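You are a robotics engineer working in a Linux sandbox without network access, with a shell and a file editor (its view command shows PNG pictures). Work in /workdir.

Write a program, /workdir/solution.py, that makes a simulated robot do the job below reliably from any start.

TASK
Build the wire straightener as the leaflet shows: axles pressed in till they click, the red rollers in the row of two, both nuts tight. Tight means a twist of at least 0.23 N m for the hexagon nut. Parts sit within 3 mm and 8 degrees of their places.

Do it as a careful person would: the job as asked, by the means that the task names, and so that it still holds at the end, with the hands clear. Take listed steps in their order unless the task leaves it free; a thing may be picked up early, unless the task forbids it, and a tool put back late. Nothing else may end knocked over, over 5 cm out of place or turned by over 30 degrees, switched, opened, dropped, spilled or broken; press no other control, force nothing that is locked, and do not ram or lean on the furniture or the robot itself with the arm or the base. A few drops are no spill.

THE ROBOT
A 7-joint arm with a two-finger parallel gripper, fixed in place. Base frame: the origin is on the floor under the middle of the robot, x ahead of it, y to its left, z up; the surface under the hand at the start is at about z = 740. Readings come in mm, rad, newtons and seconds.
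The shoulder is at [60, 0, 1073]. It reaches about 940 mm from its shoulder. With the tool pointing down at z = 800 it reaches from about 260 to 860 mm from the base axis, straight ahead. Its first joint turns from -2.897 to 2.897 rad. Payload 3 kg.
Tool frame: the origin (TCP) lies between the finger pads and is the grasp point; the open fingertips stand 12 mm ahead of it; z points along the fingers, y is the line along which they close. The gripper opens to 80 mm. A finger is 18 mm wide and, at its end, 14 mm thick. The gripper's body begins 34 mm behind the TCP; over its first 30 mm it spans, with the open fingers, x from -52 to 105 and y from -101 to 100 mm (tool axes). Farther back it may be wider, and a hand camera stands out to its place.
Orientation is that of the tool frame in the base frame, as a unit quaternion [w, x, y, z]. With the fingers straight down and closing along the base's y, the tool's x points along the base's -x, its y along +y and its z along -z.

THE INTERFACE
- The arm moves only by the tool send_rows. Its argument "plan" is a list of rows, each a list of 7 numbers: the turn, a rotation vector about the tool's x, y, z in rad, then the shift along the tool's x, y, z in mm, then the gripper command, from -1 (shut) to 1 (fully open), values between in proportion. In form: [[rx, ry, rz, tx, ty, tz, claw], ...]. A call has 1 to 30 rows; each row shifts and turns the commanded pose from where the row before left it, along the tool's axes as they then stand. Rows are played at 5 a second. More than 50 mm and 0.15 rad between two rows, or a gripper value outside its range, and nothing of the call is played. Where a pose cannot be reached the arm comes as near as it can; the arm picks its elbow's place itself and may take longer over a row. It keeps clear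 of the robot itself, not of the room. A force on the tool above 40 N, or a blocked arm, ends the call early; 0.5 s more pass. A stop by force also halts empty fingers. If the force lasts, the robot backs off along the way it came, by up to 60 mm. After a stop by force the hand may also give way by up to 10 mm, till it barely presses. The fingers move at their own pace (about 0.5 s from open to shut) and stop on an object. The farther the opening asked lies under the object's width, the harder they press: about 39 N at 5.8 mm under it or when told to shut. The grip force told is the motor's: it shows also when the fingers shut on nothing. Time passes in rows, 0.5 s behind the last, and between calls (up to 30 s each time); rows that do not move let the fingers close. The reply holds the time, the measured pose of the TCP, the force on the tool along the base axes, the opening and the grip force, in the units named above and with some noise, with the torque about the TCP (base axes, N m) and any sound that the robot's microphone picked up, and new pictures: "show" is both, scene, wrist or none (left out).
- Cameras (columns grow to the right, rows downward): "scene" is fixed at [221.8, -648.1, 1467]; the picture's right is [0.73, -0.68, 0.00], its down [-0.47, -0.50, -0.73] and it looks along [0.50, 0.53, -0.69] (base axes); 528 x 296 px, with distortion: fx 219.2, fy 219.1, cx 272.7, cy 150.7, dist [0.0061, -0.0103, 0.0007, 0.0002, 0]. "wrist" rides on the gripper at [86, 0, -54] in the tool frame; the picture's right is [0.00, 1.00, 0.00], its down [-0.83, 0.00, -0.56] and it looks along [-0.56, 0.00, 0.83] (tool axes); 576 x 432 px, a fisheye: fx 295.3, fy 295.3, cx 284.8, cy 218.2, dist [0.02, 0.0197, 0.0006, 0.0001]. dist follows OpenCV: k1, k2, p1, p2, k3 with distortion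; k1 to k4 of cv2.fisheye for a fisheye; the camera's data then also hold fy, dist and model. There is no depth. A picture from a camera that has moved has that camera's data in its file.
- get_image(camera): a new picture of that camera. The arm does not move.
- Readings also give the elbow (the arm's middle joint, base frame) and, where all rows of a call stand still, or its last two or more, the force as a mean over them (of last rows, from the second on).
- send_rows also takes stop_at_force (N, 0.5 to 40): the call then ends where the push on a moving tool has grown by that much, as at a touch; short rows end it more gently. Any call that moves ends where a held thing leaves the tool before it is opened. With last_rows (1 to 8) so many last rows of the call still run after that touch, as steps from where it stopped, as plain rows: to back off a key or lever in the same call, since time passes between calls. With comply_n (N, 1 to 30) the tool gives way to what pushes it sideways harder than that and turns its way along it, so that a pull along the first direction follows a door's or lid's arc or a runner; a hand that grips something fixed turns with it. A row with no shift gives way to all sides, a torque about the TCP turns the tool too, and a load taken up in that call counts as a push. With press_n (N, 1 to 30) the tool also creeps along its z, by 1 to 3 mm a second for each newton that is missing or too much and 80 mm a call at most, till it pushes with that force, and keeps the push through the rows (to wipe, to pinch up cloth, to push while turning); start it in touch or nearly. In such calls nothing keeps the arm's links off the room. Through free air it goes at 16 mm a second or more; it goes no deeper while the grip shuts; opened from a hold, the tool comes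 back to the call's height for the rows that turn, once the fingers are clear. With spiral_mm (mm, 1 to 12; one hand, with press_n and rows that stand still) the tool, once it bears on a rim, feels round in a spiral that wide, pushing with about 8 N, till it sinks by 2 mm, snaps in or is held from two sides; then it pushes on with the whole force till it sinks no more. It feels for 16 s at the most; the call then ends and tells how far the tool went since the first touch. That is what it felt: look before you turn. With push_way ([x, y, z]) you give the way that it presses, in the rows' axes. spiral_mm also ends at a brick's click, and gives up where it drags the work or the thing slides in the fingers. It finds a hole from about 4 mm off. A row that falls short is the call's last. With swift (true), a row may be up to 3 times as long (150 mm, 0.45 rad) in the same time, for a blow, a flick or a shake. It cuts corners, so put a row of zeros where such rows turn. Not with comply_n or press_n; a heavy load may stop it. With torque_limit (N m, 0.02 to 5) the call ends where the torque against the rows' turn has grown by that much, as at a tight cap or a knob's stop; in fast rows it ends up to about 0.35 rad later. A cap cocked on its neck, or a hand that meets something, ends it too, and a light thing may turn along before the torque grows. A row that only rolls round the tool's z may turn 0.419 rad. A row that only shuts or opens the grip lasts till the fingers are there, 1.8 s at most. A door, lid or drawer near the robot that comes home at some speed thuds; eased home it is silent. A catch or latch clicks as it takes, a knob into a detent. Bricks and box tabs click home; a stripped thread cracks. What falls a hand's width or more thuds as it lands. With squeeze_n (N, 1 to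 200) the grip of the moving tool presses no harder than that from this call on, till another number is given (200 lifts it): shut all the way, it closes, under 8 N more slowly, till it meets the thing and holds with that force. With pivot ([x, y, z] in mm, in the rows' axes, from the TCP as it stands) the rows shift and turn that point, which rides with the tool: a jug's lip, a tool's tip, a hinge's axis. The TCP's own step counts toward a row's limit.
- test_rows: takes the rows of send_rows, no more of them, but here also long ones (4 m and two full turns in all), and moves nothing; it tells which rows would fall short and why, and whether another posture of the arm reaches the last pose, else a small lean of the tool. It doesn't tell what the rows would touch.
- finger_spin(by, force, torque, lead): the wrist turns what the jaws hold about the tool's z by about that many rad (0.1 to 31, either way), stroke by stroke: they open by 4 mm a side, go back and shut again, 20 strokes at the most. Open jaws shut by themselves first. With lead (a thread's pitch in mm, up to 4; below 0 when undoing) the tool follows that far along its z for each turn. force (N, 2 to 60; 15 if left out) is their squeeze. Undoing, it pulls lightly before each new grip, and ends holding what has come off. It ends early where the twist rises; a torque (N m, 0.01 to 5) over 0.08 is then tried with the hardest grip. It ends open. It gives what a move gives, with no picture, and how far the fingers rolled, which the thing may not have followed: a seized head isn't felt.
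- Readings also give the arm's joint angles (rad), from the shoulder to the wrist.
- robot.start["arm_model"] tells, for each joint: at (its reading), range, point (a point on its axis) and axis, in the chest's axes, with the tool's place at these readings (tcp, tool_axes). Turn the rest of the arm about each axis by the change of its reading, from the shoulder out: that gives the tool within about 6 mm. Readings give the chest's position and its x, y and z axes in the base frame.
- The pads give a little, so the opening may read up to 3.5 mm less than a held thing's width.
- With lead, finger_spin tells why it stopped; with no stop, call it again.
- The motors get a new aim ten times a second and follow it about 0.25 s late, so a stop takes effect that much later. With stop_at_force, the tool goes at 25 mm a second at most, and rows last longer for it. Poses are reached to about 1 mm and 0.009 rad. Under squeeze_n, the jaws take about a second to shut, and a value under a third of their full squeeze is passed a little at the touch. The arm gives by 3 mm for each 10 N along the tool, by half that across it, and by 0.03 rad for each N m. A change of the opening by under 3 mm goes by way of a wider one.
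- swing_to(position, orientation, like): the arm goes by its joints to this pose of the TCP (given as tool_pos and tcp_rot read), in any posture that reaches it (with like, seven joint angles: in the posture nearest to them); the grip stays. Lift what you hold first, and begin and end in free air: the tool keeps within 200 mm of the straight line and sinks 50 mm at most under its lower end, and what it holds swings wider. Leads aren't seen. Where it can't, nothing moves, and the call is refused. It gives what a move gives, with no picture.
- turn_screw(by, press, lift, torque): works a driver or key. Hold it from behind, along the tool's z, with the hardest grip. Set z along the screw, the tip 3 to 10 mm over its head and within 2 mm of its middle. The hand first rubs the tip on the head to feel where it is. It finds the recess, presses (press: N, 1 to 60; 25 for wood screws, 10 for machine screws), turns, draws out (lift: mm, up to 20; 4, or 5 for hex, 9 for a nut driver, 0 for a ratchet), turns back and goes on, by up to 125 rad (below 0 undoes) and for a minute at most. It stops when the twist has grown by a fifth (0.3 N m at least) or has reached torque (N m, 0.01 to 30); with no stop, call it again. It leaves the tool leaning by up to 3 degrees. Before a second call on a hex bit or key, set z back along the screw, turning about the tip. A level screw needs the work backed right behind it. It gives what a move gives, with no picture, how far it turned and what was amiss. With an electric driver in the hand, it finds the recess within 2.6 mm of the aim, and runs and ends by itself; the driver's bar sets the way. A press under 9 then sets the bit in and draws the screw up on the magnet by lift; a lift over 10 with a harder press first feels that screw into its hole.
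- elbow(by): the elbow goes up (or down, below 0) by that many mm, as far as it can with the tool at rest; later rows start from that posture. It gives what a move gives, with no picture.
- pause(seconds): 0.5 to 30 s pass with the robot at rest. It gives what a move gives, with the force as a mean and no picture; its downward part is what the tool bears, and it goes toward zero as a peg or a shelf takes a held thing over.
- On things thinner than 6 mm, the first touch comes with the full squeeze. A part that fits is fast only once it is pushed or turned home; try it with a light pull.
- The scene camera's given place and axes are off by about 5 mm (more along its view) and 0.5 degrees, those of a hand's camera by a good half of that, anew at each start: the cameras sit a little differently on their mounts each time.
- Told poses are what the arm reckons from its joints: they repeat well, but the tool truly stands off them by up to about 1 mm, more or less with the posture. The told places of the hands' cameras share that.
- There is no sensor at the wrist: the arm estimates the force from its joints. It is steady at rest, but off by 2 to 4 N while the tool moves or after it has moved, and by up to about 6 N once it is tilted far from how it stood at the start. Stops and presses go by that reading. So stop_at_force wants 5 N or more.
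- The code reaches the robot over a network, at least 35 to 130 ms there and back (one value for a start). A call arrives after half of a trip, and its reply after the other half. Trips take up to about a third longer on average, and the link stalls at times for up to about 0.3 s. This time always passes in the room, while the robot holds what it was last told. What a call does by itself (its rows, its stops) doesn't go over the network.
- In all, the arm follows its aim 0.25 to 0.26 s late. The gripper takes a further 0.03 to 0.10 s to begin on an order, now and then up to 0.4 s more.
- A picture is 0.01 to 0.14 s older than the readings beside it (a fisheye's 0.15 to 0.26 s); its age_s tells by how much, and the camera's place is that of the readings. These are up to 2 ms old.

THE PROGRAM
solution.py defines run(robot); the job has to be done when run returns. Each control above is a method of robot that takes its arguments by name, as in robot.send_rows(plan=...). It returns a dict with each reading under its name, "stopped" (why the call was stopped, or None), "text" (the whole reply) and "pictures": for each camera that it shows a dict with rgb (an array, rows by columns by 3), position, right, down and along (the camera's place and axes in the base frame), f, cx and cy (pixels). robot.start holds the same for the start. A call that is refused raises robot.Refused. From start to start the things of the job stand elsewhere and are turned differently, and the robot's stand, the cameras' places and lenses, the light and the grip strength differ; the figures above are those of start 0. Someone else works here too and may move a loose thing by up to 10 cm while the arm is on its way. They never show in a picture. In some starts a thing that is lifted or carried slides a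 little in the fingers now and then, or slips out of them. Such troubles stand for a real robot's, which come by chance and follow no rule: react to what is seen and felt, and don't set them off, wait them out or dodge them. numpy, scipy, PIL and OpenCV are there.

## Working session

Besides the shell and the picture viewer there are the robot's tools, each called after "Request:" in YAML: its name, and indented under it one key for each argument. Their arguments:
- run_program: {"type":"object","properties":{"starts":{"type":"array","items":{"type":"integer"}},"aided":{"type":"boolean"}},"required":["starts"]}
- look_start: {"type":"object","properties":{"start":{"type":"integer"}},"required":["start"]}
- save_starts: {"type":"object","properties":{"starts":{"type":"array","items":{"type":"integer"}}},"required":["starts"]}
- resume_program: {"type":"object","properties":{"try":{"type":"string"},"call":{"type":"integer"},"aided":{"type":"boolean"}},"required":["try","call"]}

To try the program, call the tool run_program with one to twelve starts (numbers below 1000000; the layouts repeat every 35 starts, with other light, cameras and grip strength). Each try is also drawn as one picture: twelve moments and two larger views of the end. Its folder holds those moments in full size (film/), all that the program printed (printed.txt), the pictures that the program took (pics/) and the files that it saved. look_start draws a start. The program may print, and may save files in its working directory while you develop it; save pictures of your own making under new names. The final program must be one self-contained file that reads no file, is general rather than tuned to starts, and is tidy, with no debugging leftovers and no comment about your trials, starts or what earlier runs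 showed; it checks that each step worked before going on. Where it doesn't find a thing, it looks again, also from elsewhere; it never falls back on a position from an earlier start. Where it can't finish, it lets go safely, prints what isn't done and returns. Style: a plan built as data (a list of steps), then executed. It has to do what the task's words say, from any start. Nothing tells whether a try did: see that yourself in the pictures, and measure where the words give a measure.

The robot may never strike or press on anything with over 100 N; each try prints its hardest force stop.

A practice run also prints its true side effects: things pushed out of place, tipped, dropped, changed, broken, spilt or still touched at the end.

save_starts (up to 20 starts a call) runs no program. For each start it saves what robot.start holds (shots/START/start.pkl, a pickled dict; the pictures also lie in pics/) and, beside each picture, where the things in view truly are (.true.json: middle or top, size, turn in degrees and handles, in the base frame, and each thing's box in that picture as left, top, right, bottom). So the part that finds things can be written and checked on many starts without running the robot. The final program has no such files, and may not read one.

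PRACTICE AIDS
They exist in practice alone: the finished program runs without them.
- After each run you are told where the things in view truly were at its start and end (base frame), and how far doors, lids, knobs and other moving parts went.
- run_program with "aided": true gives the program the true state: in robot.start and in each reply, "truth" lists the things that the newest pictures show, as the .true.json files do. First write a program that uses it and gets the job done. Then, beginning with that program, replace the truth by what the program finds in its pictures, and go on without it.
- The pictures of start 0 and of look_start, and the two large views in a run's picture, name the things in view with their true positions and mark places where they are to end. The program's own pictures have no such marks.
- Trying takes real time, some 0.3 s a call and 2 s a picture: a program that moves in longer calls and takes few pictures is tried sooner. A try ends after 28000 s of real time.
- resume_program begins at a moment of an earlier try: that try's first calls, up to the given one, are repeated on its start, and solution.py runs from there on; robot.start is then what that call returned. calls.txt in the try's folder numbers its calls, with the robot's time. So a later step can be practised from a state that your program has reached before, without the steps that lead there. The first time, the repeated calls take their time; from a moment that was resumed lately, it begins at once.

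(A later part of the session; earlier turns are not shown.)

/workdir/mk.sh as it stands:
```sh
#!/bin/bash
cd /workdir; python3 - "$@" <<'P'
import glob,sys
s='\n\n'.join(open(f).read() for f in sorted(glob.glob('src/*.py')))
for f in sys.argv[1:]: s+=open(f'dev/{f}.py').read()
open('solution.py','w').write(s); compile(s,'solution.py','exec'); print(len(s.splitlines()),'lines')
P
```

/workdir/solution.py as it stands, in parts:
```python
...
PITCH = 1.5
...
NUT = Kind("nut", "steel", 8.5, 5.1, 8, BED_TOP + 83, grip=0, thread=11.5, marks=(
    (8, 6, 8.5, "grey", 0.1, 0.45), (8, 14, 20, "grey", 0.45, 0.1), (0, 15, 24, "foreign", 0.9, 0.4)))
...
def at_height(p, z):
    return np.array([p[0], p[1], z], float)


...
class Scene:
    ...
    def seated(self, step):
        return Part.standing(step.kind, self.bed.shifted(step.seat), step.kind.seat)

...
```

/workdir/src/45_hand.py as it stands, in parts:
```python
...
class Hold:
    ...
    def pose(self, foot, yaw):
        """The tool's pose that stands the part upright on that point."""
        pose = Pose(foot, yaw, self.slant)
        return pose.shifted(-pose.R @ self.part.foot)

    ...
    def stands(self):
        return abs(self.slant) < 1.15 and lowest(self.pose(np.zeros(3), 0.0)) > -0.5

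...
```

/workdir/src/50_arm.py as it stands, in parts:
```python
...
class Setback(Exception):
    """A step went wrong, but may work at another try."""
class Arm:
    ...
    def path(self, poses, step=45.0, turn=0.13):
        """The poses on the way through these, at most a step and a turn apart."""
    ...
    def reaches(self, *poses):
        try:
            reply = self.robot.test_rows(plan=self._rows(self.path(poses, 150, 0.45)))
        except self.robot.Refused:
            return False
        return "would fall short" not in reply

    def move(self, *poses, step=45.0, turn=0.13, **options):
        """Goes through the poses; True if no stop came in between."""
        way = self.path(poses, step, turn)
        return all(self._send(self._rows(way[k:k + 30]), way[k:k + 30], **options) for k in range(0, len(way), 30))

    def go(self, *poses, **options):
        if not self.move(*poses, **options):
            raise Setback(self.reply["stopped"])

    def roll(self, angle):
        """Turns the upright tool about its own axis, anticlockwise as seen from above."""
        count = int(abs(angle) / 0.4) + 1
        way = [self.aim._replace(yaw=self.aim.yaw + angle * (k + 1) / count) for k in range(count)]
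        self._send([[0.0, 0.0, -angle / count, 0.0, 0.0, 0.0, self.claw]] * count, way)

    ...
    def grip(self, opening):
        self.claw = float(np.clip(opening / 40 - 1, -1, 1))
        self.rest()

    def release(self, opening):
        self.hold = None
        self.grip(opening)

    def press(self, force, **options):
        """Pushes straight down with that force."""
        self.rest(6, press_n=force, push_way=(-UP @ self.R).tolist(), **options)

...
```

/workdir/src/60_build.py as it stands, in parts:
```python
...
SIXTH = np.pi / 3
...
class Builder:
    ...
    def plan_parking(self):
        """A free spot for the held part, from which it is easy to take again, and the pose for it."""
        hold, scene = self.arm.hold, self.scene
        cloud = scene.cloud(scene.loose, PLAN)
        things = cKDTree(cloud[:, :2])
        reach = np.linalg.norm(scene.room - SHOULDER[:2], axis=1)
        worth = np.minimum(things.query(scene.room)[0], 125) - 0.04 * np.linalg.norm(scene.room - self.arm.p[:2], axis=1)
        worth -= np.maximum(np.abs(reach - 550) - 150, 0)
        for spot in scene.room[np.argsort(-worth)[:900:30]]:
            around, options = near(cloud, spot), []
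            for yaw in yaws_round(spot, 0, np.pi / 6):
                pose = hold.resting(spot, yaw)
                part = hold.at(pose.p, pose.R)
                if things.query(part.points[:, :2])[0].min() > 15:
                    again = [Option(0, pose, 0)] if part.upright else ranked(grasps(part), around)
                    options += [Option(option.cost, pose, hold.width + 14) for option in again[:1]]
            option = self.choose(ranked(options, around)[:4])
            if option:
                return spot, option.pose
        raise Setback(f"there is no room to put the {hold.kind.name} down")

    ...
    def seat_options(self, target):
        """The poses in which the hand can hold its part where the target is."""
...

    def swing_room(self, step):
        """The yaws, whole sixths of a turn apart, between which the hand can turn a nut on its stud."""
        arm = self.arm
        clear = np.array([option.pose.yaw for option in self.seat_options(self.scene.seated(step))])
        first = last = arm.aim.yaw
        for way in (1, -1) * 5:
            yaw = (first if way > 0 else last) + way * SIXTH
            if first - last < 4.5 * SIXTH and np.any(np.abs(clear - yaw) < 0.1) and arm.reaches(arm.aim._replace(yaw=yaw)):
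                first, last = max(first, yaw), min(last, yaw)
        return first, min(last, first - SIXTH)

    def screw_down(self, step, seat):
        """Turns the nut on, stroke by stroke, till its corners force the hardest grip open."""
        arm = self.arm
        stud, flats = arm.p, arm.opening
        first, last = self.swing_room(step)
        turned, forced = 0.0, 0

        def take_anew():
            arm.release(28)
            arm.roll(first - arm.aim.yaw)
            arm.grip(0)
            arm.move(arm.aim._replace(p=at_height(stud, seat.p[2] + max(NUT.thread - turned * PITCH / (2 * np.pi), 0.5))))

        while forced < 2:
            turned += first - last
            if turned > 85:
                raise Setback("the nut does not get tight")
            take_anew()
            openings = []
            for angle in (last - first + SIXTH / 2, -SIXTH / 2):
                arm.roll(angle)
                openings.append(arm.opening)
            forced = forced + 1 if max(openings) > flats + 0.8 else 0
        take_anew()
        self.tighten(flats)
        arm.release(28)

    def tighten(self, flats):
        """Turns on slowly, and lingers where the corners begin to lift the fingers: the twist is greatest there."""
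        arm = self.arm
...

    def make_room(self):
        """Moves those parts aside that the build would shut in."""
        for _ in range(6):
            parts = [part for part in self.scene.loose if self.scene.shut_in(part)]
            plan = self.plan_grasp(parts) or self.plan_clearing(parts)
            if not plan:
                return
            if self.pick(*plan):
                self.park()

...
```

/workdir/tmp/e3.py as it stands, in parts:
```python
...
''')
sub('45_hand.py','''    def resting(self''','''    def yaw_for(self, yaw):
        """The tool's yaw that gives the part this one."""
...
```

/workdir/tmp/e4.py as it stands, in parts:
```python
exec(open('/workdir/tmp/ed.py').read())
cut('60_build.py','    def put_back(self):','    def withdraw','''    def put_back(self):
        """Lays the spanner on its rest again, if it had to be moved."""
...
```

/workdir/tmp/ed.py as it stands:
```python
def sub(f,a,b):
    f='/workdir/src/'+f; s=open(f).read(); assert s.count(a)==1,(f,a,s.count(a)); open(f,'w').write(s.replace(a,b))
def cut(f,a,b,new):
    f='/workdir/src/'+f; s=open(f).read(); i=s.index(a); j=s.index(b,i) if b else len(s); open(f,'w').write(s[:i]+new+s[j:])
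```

```bash
cd /workdir && cat src/15_geometry.py src/20_view.py
```

```text
# Geometry

def wrap(angle, period=2 * np.pi):
    return (angle + period / 2) % period - period / 2


def heading(angle):
    return np.array([np.cos(angle), np.sin(angle), 0.0])


def azimuth(p):
    return float(np.arctan2(p[1], p[0]))


def apart(a, b):
    return float(np.hypot(a[0] - b[0], a[1] - b[1]))


def at_height(p, z):
    return np.array([p[0], p[1], z], float)


def tilted(yaw, tilt=0.0):
    """Axes turned by yaw, with the upright one tilted towards that heading."""
    c, s, ct, st = np.cos(yaw), np.sin(yaw), np.cos(tilt), np.sin(tilt)
    return np.array([[c * ct, -s, c * st], [s * ct, c, s * st], [-st, 0, ct]])


def arc(radius, z, angles):
    return np.column_stack([radius * np.cos(angles), radius * np.sin(angles), np.full(len(angles), z)])


def circle(radius, z, count=36):
    return arc(radius, z, np.arange(count) * 2 * np.pi / count)


def grid(size):
    u, v = (np.linspace(-side / 2, side / 2, int(side / 8) + 2) for side in size)
    return np.dstack(np.meshgrid(u, v)).reshape(-1, 2)


def pillars(places, tops):
    """Points from the tops down to the bench."""
    tops = np.column_stack([places[:, :2], np.broadcast_to(tops, len(places))])
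    points = (tops - np.arange(0, 280, 14)[:, None, None] * UP).reshape(-1, 3)
    return points[points[:, 2] > TABLE]


class Frame(namedtuple("Frame", "x y yaw", defaults=[0.0] * 3)):
    """A place and a turn on the bench."""

    def world(self, local, z):
        local = np.asarray(local, float)
        c, s = np.cos(self.yaw), np.sin(self.yaw)
        u, v = local[..., 0], local[..., 1]
        return np.stack([self.x + c * u - s * v, self.y + s * u + c * v, z + 0 * u], -1)

    def local(self, points):
        return (np.asarray(points, float)[..., :2] - self[:2]) @ tilted(self.yaw)[:2, :2]

    def shifted(self, local):
        return Frame(*self.world(local, 0)[:2], self.yaw)

    def turned(self, angle):
        return self._replace(yaw=self.yaw + angle)

    def covers(self, size, points):
        return (np.abs(self.local(points)) < np.array(size) / 2).all(-1)

    def sides(self, size, z):
        corners = np.array([[1, 1], [-1, 1], [-1, -1], [1, -1], [1, 1]]) * size / 2
        return [self.world(np.linspace(a, b, int(np.linalg.norm(b - a) / 6))[1:-1], z)
                for a, b in zip(corners, corners[1:])]


class Pose(namedtuple("Pose", "p yaw lean", defaults=[0.0])):
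    """The tool, fingers down, camera behind the heading yaw; a lean above 0 raises the camera."""

    @property
    def R(self):
        return tilted(self.yaw, self.lean + np.pi)

    def shifted(self, by):
        return self._replace(p=self.p + by)

    def at(self, z):
        return self._replace(p=at_height(self.p, z))


@lru_cache(None)
def shape(kind):
    """Points on a part's surface, in its own frame."""
    if kind in FLAT:
        layers = {PLATE: [(PLATE_SIZE, 0), (PLATE_SIZE, 6), (HANDLE_SIZE, 17), (HANDLE_SIZE, kind.height)],
                  SPANNER: [(SPANNER_SIZE, 0), (SPANNER_SIZE, kind.height)]}[kind]
        return np.vstack([Frame().world(grid(size), z) for size, z in layers])
    rings = [(kind.radius, z) for z in np.linspace(0, kind.height, int(kind.height / 10) + 2)]
    rings += [(kind.radius + kind.flange, 0), (kind.radius / 2, kind.height)]
    return np.vstack([circle(radius, z, 4 * int(2 + kind.radius / 8)) for radius, z in rings])


@dataclass(eq=False)
class Part:
    """A part, with the middle of its foot and its axes; the last one runs from foot to top."""
    kind: Kind
    foot: np.ndarray
    R: np.ndarray

    @classmethod
    def standing(cls, kind, place, floor):
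        return cls(kind, at_height(place, floor), tilted(place.yaw))

    @classmethod
    def lying(cls, kind, place, floor, slope=0.0):
        R = tilted(place.yaw, np.pi / 2 + kind.flange / kind.height - slope)
        middle = at_height(place, floor + kind.radius + kind.flange / 2 + abs(np.sin(slope)) * kind.height / 2)
        return cls(kind, middle - R[:, 2] * kind.height / 2, R)

    @property
    def axis(self):
        return self.R[:, 2]

    @property
    def upright(self):
        return abs(self.axis[2]) > 0.9

    @property
    def inverted(self):
        return self.axis[2] < -0.9

    @property
    def middle(self):
        return self.foot + self.axis * self.kind.height / 2

    @property
    def place(self):
        return Frame(*self.middle[:2], azimuth(self.R[:, 0] if self.upright else self.axis))

    @property
    def points(self):
        return self.world(shape(self.kind))

    @property
    def floor(self):
        return self.points[:, 2].min()

    def world(self, local):
        return self.foot + local @ self.R.T

    def moved(self, shift, turn, pivot):
        R = Rotation.from_rotvec(turn).as_matrix()
        return Part(self.kind, pivot + shift + R @ (self.foot - pivot), R @ self.R)

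    def reversed(self):
        return Part(self.kind, self.foot + self.axis * self.kind.height, self.R * [-1, 1, -1])
# Pictures

def ramp(x, zero, one):
    return np.clip((x - zero) / (one - zero), 0, 1)


def material(tones, name):
    """How much each pixel looks like the material, from 0 to 1."""
    red, yellow, light = tones[..., 0], tones[..., 1], tones[..., 2]
    warm = red + yellow
    if name == "bench":
        return ramp(np.maximum(np.abs(red), np.abs(yellow) * 0.8), 0.1, 0.06) * ramp(light, -0.9, -0.6)
    if name == "foreign":
        return 1 - np.maximum(material(tones, "bench"), material(tones, "blue"))
    if name.startswith("fallen "):
        share = (material(tones, name.split()[1]) + material(tones, "foreign")) / 2
        return share * (1 - 0.75 * material(tones, "rack")) if name.endswith("steel") else share
    if name == "steel":
        return ramp(warm, -0.12, -0.24) * ramp(warm, -0.65, -0.5) * ramp(light, -0.7, -0.45)
    if name == "grey":
        return ramp(warm, -0.1, -0.22) * ramp(warm, -0.7, -0.55)
    if name == "rack":
        return ramp(warm, -0.12, -0.24) * ramp(warm, -0.7, -0.55) * ramp(light, 0.0, -0.25)
    if name == "black":
        return ramp(light, -0.55, -0.85) * ramp(warm, 0.5, 0.3)
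    if name == "blue":
        return ramp(warm, -0.5, -0.7)
    if name == "bronze":
        return ramp(yellow, 0.15, 0.35) * ramp(red, 0.75, 0.6)
    if name == "carton":
        return ramp(warm, 0.1, 0.18) * ramp(red, 0.5, 0.4)
    return ramp(red, 0.4, 0.6)


class View:
    """One picture of the hand camera; its tones are logarithms relative to the bench's top."""

    def __init__(self, picture, tool_p, tool_R, opening, mount):
        self.rgb = np.asarray(picture["rgb"])[..., :3].astype(np.float32)
        self.focal = np.array([picture["f"], picture["fy"]], float)
        self.centre = np.array([picture["cx"], picture["cy"]], float)
        self.dist = np.array(picture["dist"], float)
        self.told_p = np.array(picture["position"], float)
        axes = np.array([picture["right"], picture["down"], picture["along"]], float).T
        self.told_R = Rotation.from_matrix(axes).as_matrix()
        self.tool_p, self.tool_R, self.opening = tool_p, tool_R, opening
        self.remount(mount)
        self.tones = self._tones()
        self.open = self._past_the_hand()
        self.material = lru_cache(None)(partial(material, self.tones))

    def remount(self, mount):
        self.p = self.told_p + self.told_R @ mount[:3]
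        self.R = self.told_R @ Rotation.from_rotvec(mount[3:]).as_matrix()

    def _tones(self):
        r, g, b = np.log(cv2.GaussianBlur(self.rgb, (0, 0), 0.7) + 4).transpose(2, 0, 1)
        tones = np.dstack([r - g, g - b, (r + g + b) / 3])
        smooth = cv2.blur(tones, (5, 5))[::3, ::3]
        grey_body = np.median(smooth[-3:, 20:45].reshape(-1, 3), 0)
        bench = grey_body + [0.12, 0.18, 0.0]
        for _ in range(4):
            alike = np.abs(smooth[..., :2] - bench[:2]).max(-1) < 0.06
            if alike.mean() > 0.02:
                bench = np.median(smooth[alike], 0)
        return tones - bench.astype(np.float32)

    def _past_the_hand(self):
        """1 where the camera sees past the gripper's body and fingers."""
        height, width = self.rgb.shape[:2]
        pixels = np.stack(np.meshgrid(np.arange(0, width, 2) + 0.5, np.arange(0, height, 2) + 0.5), -1)
        rays = self.rays(pixels) @ self.tool_R
        eye = (self.p - self.tool_p) @ self.tool_R
        free = np.linalg.norm(pixels - self.centre, axis=-1) < 1.1 * self.focal[0]
        for x in (22, 10, 0, -10):
            _, y, z = (eye + rays * ((x - eye[0]) / np.minimum(rays[..., :1], -1e-3))).transpose(2, 0, 1)
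            out = np.abs(y) - self.opening / 2
            free &= z > -33 if x > 10 else (z > 15) | (out < -3) | (out > 22 - 0.4 * z)
        free[[0, -1]] = free[:, [0, -1]] = False
        return cv2.resize(free.astype(np.float32), (width, height))

    def _stretch(self, theta):
        return np.polyval([*self.dist[::-1], 1.0], theta * theta)

    def project(self, points):
        c = (np.asarray(points, float) - self.p) @ self.R
        r = np.hypot(c[..., 0], c[..., 1]) + 1e-9
        theta = np.arctan2(r, c[..., 2])
        return c[..., :2] * (theta * self._stretch(theta) / r)[..., None] * self.focal + self.centre

    def rays(self, pixels):
        xy = (np.asarray(pixels, float) - self.centre) / self.focal
        r = np.hypot(xy[..., 0], xy[..., 1]) + 1e-9
        theta = r
        for _ in range(6):
            theta = r / self._stretch(theta)
        side = xy * (np.sin(theta) / r)[..., None]
        return np.concatenate([side, np.cos(theta)[..., None]], -1) @ self.R.T

    def without(self, parts):
        """This view, blind where the parts are in the way."""
        view = copy(self)
        view.open = self.open.copy()
        for part in parts:
            hull = cv2.convexHull(np.clip(self.project(part.points), -2000, 2000).round().astype(np.int32))
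            cv2.fillConvexPoly(view.open, hull, 0)
            cv2.polylines(view.open, [hull], True, 0, 5)
        return view


def read(image, pixels):
    """The image at pixels of shape (rows, columns, 2); 0 outside it."""
    return cv2.remap(image, pixels.astype(np.float32), None, cv2.INTER_LINEAR)
```

```bash
cd /workdir && cat src/30_fit.py src/35_find.py
```

```text
# Fitting outlines to edges

BLUER, DARKER, ANY = (-0.7, 0.0, 0.7), (-0.58, -0.58, -0.58), (0.0, 0.0, 0.0)
Fit = namedtuple("Fit", "found support")


def trace(view, outline, span):
    """The strongest edge within span pixels across each point of an outline.

    An outline lists lines that run anticlockwise round a thing, each with the colour by which
    the inside stands out. Returns edge pixels, normals, and which points are in sight and clear.
    """
    lines = [view.project(points) for points, _ in outline]
    at = np.vstack(lines)
    along = np.vstack([np.gradient(line, axis=0) for line in lines])
    out = along[:, ::-1] * [-1, 1] / (np.linalg.norm(along, axis=1, keepdims=True) + 1e-9)
    contrast = np.vstack([np.tile(colour, (len(points), 1)) for points, colour in outline])
    offsets = np.arange(-span - 2, span + 2.01, 0.25)
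    probes = at[:, None] + out[:, None] * offsets[:, None]
    fall = -4 * ndimage.gaussian_filter1d(read(view.rgb, probes), 3, axis=1, order=1, mode="nearest")
    strength = np.where(contrast.any(1)[:, None], np.einsum("nkc,nc->nk", fall, contrast),
                        np.linalg.norm(fall, axis=2))
    peak = (strength >= np.roll(strength, 1, 1)) & (strength >= np.roll(strength, -1, 1))
    strength = strength * peak * (np.abs(offsets) <= span)
    best = (strength * (1 - 0.5 * (offsets / span) ** 2)).argmax(1)
    each = np.arange(len(at))
    in_sight = read(view.open, at[None])[0] > 0.9
    return probes[each, best], out, in_sight, in_sight & (strength[each, best] > 3.5)


def fit(views, outline, guess, spread, spans):
    """Shifts the values, each by about its spread at most, till outline(values, view) lies on edges.

    The support is the share of the outline in sight that the views bear out.
    """
    guess, spread = np.array(guess, float), np.array(spread, float)
    scale = np.diag(spread)[:, spread > 0]
    shifts = np.zeros(scale.shape[1])
    for span in spans:
        traces = [trace(view, outline(guess + scale @ shifts, view), span) for view in views]

        def misses(trial):
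            parts = []
            for view, (edge, out, _, clear) in zip(views, traces):
                points = np.vstack([line for line, _ in outline(guess + scale @ trial, view)])
                parts.append(((view.project(points) - edge) * out).sum(1)[clear])
            return np.concatenate(parts + [0.5 * trial])

        shifts = least_squares(misses, shifts, loss="cauchy", f_scale=span / 4, max_nfev=12).x
    hits = np.abs(misses(shifts)[:-len(shifts)]) < 0.8
    return Fit(guess + scale @ shifts, hits.sum() / max(sum(t[2].sum() for t in traces), 20))


def best_of(fits):
    return max(fits, key=lambda result: result.support)


def bed_outline(bed, holes):
    rims = [(circle(6.2, BED_TOP, 24) + bed.world(hole, 0), DARKER) for hole in holes]
    return rims + [(side, BLUER) for side in bed.sides(BED_SIZE, BED_TOP)]


def top_outline(kind, slack):
    """The edges on top of a part, in its own frame; slack widens its outer and its inner rim."""
    if kind is PLATE:
        holes = [(hole, 7.2) for hole in HOLES] + [(stud, 6.2) for stud in STUDS]
        rims = [circle(radius + slack[1], 6, 24) + at_height(at, 0) for at, radius in holes]
        return [(line, ANY) for line in rims + Frame().sides(PLATE_SIZE, 6)]
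    if kind is SPANNER:
        shank = Frame(10).sides([120, 2 * kind.radius], 4)[::2]
        return [(line, ANY) for line in [*shank, circle(kind.bore + slack[1], kind.height) + [92, 0, 0]]]
    if kind is NUT:
        flat = [[kind.radius + slack[0], along] for along in np.linspace(-3.5, 3.5, 6)]
        flats = [Frame(0, 0, (k + 0.5) * np.pi / 3).world(flat, kind.height) for k in range(6)]
        return [(line, ANY) for line in flats + [circle(kind.bore + slack[1], kind.height, 18)]]
    if kind is AXLE:
        return [(circle(kind.radius - 0.6 + slack[0], kind.height - 1), ANY)]
    return [(circle(kind.radius - 0.4 + slack[0], kind.height - 0.5), ANY),
            (circle(kind.bore + slack[1], kind.height - 1.5 * (kind.radius > 20), 54), DARKER)]


def side_outline(kind, eye):
    """The flanks and the chamfered ends of a round part as seen from the eye, in its own frame."""
    edge = np.arccos(min(kind.radius / np.hypot(*eye[:2]), 0.9))
    near_side = azimuth(eye) + np.linspace(-edge, edge, 16)
    heights = np.linspace(6, kind.height - 4, 14)[:, None]
    lines = [arc(kind.radius, 0, near_side[[end]]) + heights * UP for end in (0, -1)]
    ends = [(0, -1, kind.radius + kind.flange, 0 if kind.flange else 1.5), (kind.height, 1, kind.radius, 1.5)]
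    for z, way, radius, chamfer in ends:
        if way * (eye[2] - z) > 0:
            lines.append(arc(radius - chamfer, z, near_side + np.pi))
            lines.append(circle(kind.bore, z, 16) if kind.bore else lines[-1])
        else:
            lines += [arc(radius, z - way * chamfer, near_side)] * 2
    return [(line, ANY) for line in lines]


def fit_bed(views, bed, holes, spans):
    values, support = fit(views, lambda values, _: bed_outline(Frame(*values), holes), bed, [2, 2, 0.02], spans)
    return Fit(Frame(*values), support)


def fit_part(views, part, spread, axes=np.eye(3), pivot=None):
    """Shifts the part along the axes and turns it about them, by about the six spreads at most."""
    from_above = part.kind not in ROUND or (part.upright and pivot is None)
    pivot = part.middle if pivot is None else pivot

    def moved(values):
        return part.moved(axes @ values[:3], axes @ values[3:6], pivot)

    def outline(values, view):
        trial = moved(values)
        eye = (view.p - trial.foot) @ trial.R
        lines = top_outline(part.kind, values[6:]) if from_above else side_outline(part.kind, eye)
        if from_above and part.kind is AXLE:
            lines += [(flank[4:], colour) for flank, colour in side_outline(AXLE, eye)[:2]]
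        return [(trial.world(line), colour) for line, colour in lines]

    spans = (5, 3, 2) if part.kind in (NUT, AXLE) and from_above else (10, 5, 3, 2)
    values, support = fit(views, outline, np.zeros(8), [*spread, *[0.3 * from_above] * 2], spans)
    return Fit(moved(values), support)


def fit_standing(views, part):
    kind, place = part.kind, part.place
    turns = (0, np.pi) if kind in FLAT else np.arange(4 if kind is NUT else 1) * np.pi / 12
    spread = [4, 4, 0, 0, 0, 0.15 * (kind not in ROUND)]
    fits = []
    for shift in ([0, 0], [3, 0], [-3, 0], [0, 3], [0, -3]):
        fits += [fit_part(views, Part.standing(kind, place.shifted(shift).turned(turn), part.floor), spread)
                 for turn in turns]
        if best_of(fits).support > (0.8 if kind is NUT else 0.7):
            break
    return best_of(fits)


def contrast(views, part):
    """By how much a fallen part's colour is stronger on it than round it."""
    kind, half = part.kind, part.kind.height / 2
    u, v = np.meshgrid(np.linspace(-half - 12, half + 12, 41), np.linspace(-1, 1, 22) * (kind.radius + 8))
    inside = (np.abs(u) < half) & (np.abs(v) < kind.radius + kind.flange * (u < 6 - half))
    shares, seen = [], []
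    for view in views:
        across = np.cross(part.axis, part.middle - view.p)
        pixels = view.project(part.middle + u[..., None] * part.axis + v[..., None] * across / np.linalg.norm(across))
        shares.append(read(view.material(f"fallen {kind.colour}"), pixels))
        seen.append(read(view.open, pixels))

    def mean(zone):
        weights = np.array(seen) * zone
        return (weights * shares).sum() / max(weights.sum(), 0.4 * len(views) * zone.sum())

    return mean(inside) - mean(~inside)


def fit_lying(views, part):
    """A part on its side, found by its colour and, unless it glints like an axle, set exactly by its edges."""
    kind, floor = part.kind, max(part.floor, TABLE)

    def settle(place, *slope):
        def trial(values):
            return Part.lying(kind, place.shifted(values[:2]).turned(values[2] / 50), floor, *values[3:] / 50)

        start = np.array([0, 0, 0, *slope])
        result = minimize(lambda values: -contrast(views, trial(values)), start, method="Nelder-Mead",
                          options=dict(initial_simplex=start + 5 * np.eye(len(start) + 1, len(start)), xatol=0.3))
        return Fit(trial(result.x), -result.fun - 0.15 * len(slope))

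    level = best_of(settle(part.place.turned(turn)) for turn in ((0, np.pi) if kind.flange else [0]))
    found, support = best_of([level, *(settle(level.found.place, slope) for slope in (15, -20))])
    if kind is not AXLE and support > 0.3:
        found = fit_part(views, found, [5, 4, 0, 0, 0, 0.1], tilted(found.place.yaw)).found
    return Fit(found, support)


def locate(views, part, others):
    """Fits a loose part to the three nearest views that show it; one view alone counts half."""
    if part.inverted:
        found, support = locate(views, part.reversed(), others)
        return Fit(found.reversed(), support)
    if not part.upright:
        views = [view.without(other for other in others if other is not part) for view in views]
    spine = part.world(np.outer([1] if part.upright else np.linspace(0, 1, 9), part.kind.height * UP))
    showing = [view for view in views if read(view.open, view.project([spine])).mean() > 0.4]
    if not showing:
        return Fit(part, 0.0)
    showing.sort(key=lambda view: np.linalg.norm(view.p - part.middle))
    found, support = (fit_standing if part.upright else fit_lying)(showing[:3], part)
    return Fit(found, support * min(len(showing) / 2, 1))


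def fit_held(view, part):
    """A part in the fingers, which may have slid along them or swivelled between them."""
    axes, pivot = view.tool_R, view.tool_p
    spread = [1.0 if part.kind is PLATE else 0.3, 1, 3, 0, 0.02, 0]
    fits = [fit_part([view], part, spread, axes, pivot)]
    if fits[0].support < 0.45:
        fits += [fit_part([view], part.moved(-slide * part.axis, axes[:, 1] * swivel, pivot), spread, axes, pivot)
                 for slide, swivel in product((0, 5, 10), (0, 0.12, -0.12, 0.25, -0.25, 0.4, -0.4))]
    return best_of(fits)


def calibrate(views, bed):
    """Fits the bed's place and the camera's mount to several views of the bare bed."""
    def outline(values, view):
        view.remount(values[3:])
        return bed_outline(Frame(*values[:3]), HOLES)

    spread = [10, 10, 0.1, 3, 3, 4, 0.006, 0.006, 0.006]
    return best_of(fit(views, outline, [*bed.turned(turn), *np.zeros(6)], spread, (12, 8, 4, 2, 2))
                   for turn in (0, np.pi))
# Searching the bench

def ring(inner, outer, pitch):
    reach = int(outer / pitch) + 1
    r = np.hypot(*np.mgrid[-reach:reach + 1, -reach:reach + 1]) * pitch
    kernel = ramp(r, outer + pitch / 2, outer - pitch / 2) * ramp(r, inner - pitch, inner)
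    return (kernel / kernel.sum()).astype(np.float32)


class Map:
    """Several views laid over each other as seen from above; they agree at a surface's true height."""

    def __init__(self, views, centre, reach, pitch=2.0):
        self.views, self.pitch = views, pitch
        self.size = 4 * int(np.ceil(reach / pitch / 2))
        self.corner = np.array(centre[:2], float) - pitch * (self.size - 1) / 2
        self._cache = {}

    def place(self, row, column):
        return self.corner + self.pitch * np.stack([column, row], -1)

    @property
    def places(self):
        return self.place(*np.mgrid[:self.size, :self.size])

    def layers(self, name, z):
        """Each view's material at height z, and its weight: nearer views count for more."""
        ticks = np.arange(self.size // 4) * 4 + 1.5
        xy = self.place(*np.meshgrid(ticks, ticks, indexing="ij"))
        points = np.dstack([xy, np.full(xy.shape[:2], z)])
        for view in self.views:
            distance = np.linalg.norm(points - view.p, axis=-1)
            weight = ((view.p[2] - z) / distance) ** 2 * (300 / distance) ** 3
            coarse = np.dstack([view.project(points), weight]).astype(np.float32)
            fine = cv2.resize(coarse, (self.size, self.size))
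            yield read(view.material(name), fine[..., :2]), read(view.open, fine[..., :2]) * fine[..., 2]

    def share(self, name, z):
        if (name, z) not in self._cache:
            total, weights = 0.0, 1e-4
            for layer, weight in self.layers(name, z):
                total, weights = total + layer * weight, weights + weight
            self._cache[name, z] = total / weights
        return self._cache[name, z]

    def likeness(self, kind, foot):
        """How well a standing part of the kind would explain the views, at every place."""
        score = 1.0
        for height, inner, outer, name, *limits in kind.marks:
            kernel = ring(inner, outer, self.pitch)
            score = score * ramp(cv2.filter2D(self.share(name, foot + height), -1, kernel), *limits)
        return cv2.GaussianBlur(score, (0, 0), 1.5 / self.pitch)

    def peaks(self, score, spacing, least):
        """The places of the score's peaks, with their scores, best first."""
        highest = ndimage.maximum_filter(score, int(spacing / self.pitch) + 1)
        rows, columns = np.nonzero((score >= highest) & (score > least))
        found = []
        for k in np.argsort(-score[rows, columns]):
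            place = Frame(*self.place(rows[k], columns[k]))
            if all(apart(place, other) > spacing for other, _ in found):
                found.append((place, float(score[rows[k], columns[k]])))
        return found

    def match(self, share, pattern, reach, yaws, where):
        """The frame in which the share is most inside and least outside the pattern, and the score."""
        cells = int(reach / self.pitch)
        offsets = np.dstack(np.mgrid[-cells:cells + 1, -cells:cells + 1][::-1]) * self.pitch
        best = None, -np.inf
        for yaw in yaws:
            inside, outside = pattern(*Frame(0, 0, yaw).local(offsets).transpose(2, 0, 1))
            kernel = (inside / inside.sum() - outside / outside.sum()).astype(np.float32)
            score = cv2.filter2D(share, -1, kernel, borderType=cv2.BORDER_CONSTANT) * where
            at = np.unravel_index(score.argmax(), score.shape)
            if score[at] > best[1]:
                best = Frame(*self.place(*at), yaw), float(score[at])
        return best

    def slab(self, share, size, where=True, rim=24):
        """The frame of the rectangle that best covers the share, and the score."""
        def pattern(u, v):
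            out = np.maximum(np.abs(u) - size[0] / 2, np.abs(v) - size[1] / 2)
            return out < 0, (out > 0) & (out < rim)

        return self.match(share, pattern, np.hypot(*size) / 2 + 1.5 * rim, np.arange(0, np.pi, 10 / size[0]), where)

    def fallen(self, kind, floor, where):
        """The likeliest part of the kind that lies on its side on that floor, and the score."""
        share = self.share(f"fallen {kind.colour}", floor + kind.radius)
        place, score = self.slab(share, (kind.height, 2 * kind.radius), where, 12)
        return Part.lying(kind, place, floor), score

    def leaflet(self, away, where):
        """The middle of the leaflet's foot, turned away from the robot."""
        def pattern(u, v):
            paper = (u > 0) & (np.abs(v) < 210)
            return paper & (u < 90), ~paper & (np.abs(u - 10) < 40) & (np.abs(v) < 245)

        return self.match(self.share("steel", TABLE), pattern, 260, away + np.arange(-0.8, 0.8, 0.04), where)

    def cells(self, mask):
        return self.place(*np.nonzero(mask))

    def disc(self, diameter):
        return cv2.getStructuringElement(cv2.MORPH_ELLIPSE, (int(diameter / self.pitch) | 1,) * 2)

    def bench(self):
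        """The mask of the bench that lies round the map's middle."""
        top = (self.share("bench", TABLE) > 0.7).astype(np.uint8)
        labels, _ = ndimage.label(cv2.morphologyEx(top, cv2.MORPH_OPEN, self.disc(14)))
        inner = labels[self.size // 3:-self.size // 3, self.size // 3:-self.size // 3]
        ours = labels == np.bincount(inner[inner > 0], minlength=1).argmax()
        hull = cv2.convexHull(cv2.findNonZero(ours.astype(np.uint8)))
        return cv2.fillConvexPoly(np.zeros_like(top), hull, 1) > 0
```

```bash
cd /workdir && python3 - <<'P'
import sys; sys.path.insert(0,'tmp')
from ed import *
sub('50_arm.py','''    def roll(self, angle):
        """Turns the upright tool about its own axis, anticlockwise as seen from above."""
        count = int(abs(angle) / 0.4) + 1
''','''    def roll(self, angle, turn=0.4, **options):
        """Turns the upright tool about its own axis, anticlockwise as seen from above."""
        count = int(abs(angle) / turn) + 1
''')
sub('50_arm.py','self.claw]] * count, way)','self.claw]] * count, way, **options)')
cut('60_build.py','    def swing_room(','    def make_room(','''    def swing_room(self, step):
        """The yaws, whole sixths of a turn apart, between which the hand can turn a nut on its stud."""
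        arm = self.arm
        clear = np.array([option.pose.yaw for option in self.seat_options(self.scene.seated(step))])
        first = last = arm.aim.yaw
        for way in (1, -1) * 5:
            yaw = (first if way > 0 else last) + way * SIXTH
            wanted = first - last < 4.5 * SIXTH and np.any(np.abs(clear - yaw) < 0.1)
            if wanted and arm.reaches(arm.aim._replace(yaw=yaw)):
                first, last = max(first, yaw), min(last, yaw)
        return first, min(last, first - SIXTH)

    def screw_down(self, step, seat):
        """Turns the nut on, stroke by stroke, till its corners force the hardest grip open."""
        arm = self.arm
        stud, flats = arm.p, arm.opening
        first, last = self.swing_room(step)
        turned, forced = 0.0, 0

        def take_anew():
            arm.release(40)
            arm.roll(first - arm.aim.yaw)
            arm.grip(0)
            thread_left = max(NUT.thread - turned * PITCH / (2 * np.pi), 0.5)
            arm.move(arm.aim._replace(p=at_height(stud, seat.p[2] + thread_left)))

        while forced < 2:
            turned += first - last
            if turned > 85:
                raise Setback("the nut does not get tight")
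            take_anew()
            openings = []
            for angle in (last - first + SIXTH / 2, -SIXTH / 2):
                arm.roll(angle)
                openings.append(arm.opening)
            forced = forced + 1 if max(openings) > flats + 0.8 else 0
        take_anew()
        self.tighten()

    def tighten(self):
        """Feels for the nut's flats and twists on from them slowly, bearing down; the more often, the weaker the grip."""
        arm = self.arm
        felt = []
        for _ in range(15):
            arm.roll(-SIXTH / 15)
            felt.append((arm.opening, arm.aim))
        _, square = min(felt, key=lambda entry: entry[0])
        twists = int(np.clip((46 - arm.reply["finger_force"]) / 3, 2, 8))
        for twist in range(twists):
            arm.release(30)
            arm.go(square._replace(yaw=square.yaw - 0.035 * twist))
            arm.grip(0)
            arm.press(25)
            arm.roll(-0.3, turn=0.012, press_n=25)
            arm.press(2)
        arm.release(40)

''')
sub('45_hand.py','abs(self.slant) < 1.15 and','abs(self.slant) < 1.1 and')
sub('60_build.py','''        worth = np.minimum(things.query(scene.room)[0], 125) - 0.04 * np.linalg.norm(scene.room - self.arm.p[:2], axis=1)
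        worth -= np.maximum(np.abs(reach - 550) - 150, 0)
''','''        worth = np.minimum(things.query(scene.room)[0], 125) - np.maximum(np.abs(reach - 550) - 150, 0)
        worth -= 0.04 * np.linalg.norm(scene.room - self.arm.p[:2], axis=1)
''')
sub('60_build.py','"""Feels for the nut\'s flats and twists on from them slowly, bearing down; the more often, the weaker the grip."""','"""Feels for the nut\'s flats and slowly twists on from them, bearing down; more often with a weak grip."""')
P
./mk.sh hook; awk 'length>120{print FILENAME": "FNR": "length}' src/*; python3 -m pyflakes solution.py 2>&1 | head; cat tmp/t38.py; time python3 tmp/t38.py x 1 11 14
```

```text
1754 lines
python3.13: No module named pyflakes
exec(open('/workdir/tmp/sv.py').read().split('def resurvey')[0]); exec(open('/workdir/tmp/ds.py').read().split('\n',1)[1])
cv2.setNumThreads(1)
import io,contextlib
_lo=locate
def locate(v,p,o):
    r=_lo(v,p,o)
    if p.kind is SPANNER: print('SP',np.round(r.found.place,1),round(r.support,2),end=' ')
    return r
for s in (list(RUNS)[int(sys.argv[1])::2] if len(sys.argv)==2 else map(int,sys.argv[2:])):
    b=io.StringIO(); t0=time.time()
    with contextlib.redirect_stdout(b): sc,Vs=scene0(s)
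    pickle.dump(dict(bed=tuple(sc.bed),parts=[(p.kind.name,p.foot,p.R) for p in sc.loose],fixtures=sc.fixtures,room=sc.room),open(f'tmp/sc/{s}.pkl','wb'))
    t=[l for l in b.getvalue().split('\n') if 'nut' in l]
    print(s,{k.name:sc.missing(k) for k in KINDS.values() if sc.missing(k)>0},' '.join(' '.join(t).replace(',740','').replace('S(','(').split()[:13]),flush=True)
1 {} SP [506. 109.5 2.2] 0.8 nut 0.5 (513,514)1.00*0.98 (182,345)0.84*0.94 (329,892)0.50*0.64 (178,818)0.57*0.56 (28,928)0.48*0.48 (8,908)0.50*0.47
11 {'nut': 1} SP [556.2 8.3 2.5] 0.72 nut 0.5 (287,188)1.00*0.96 (403,745)0.69*0.66 (435,703)0.68*0.66 (339,814)0.41*0.59 (252,671)0.50*0.45 (226,915)0.50*0.42
14 {'silver roller': 1} SP [538. 56.8 2.4] 0.76 nut 0.5 (630,261)1.00*0.93 (391,94)1.00*0.90 (285,876)0.55*0.72 (305,853)0.63*0.64 (398,748)0.51*0.65 (364,786)0.80*0.51
real	1m13.050s
user	1m12.447s
sys	0m0.421s
```

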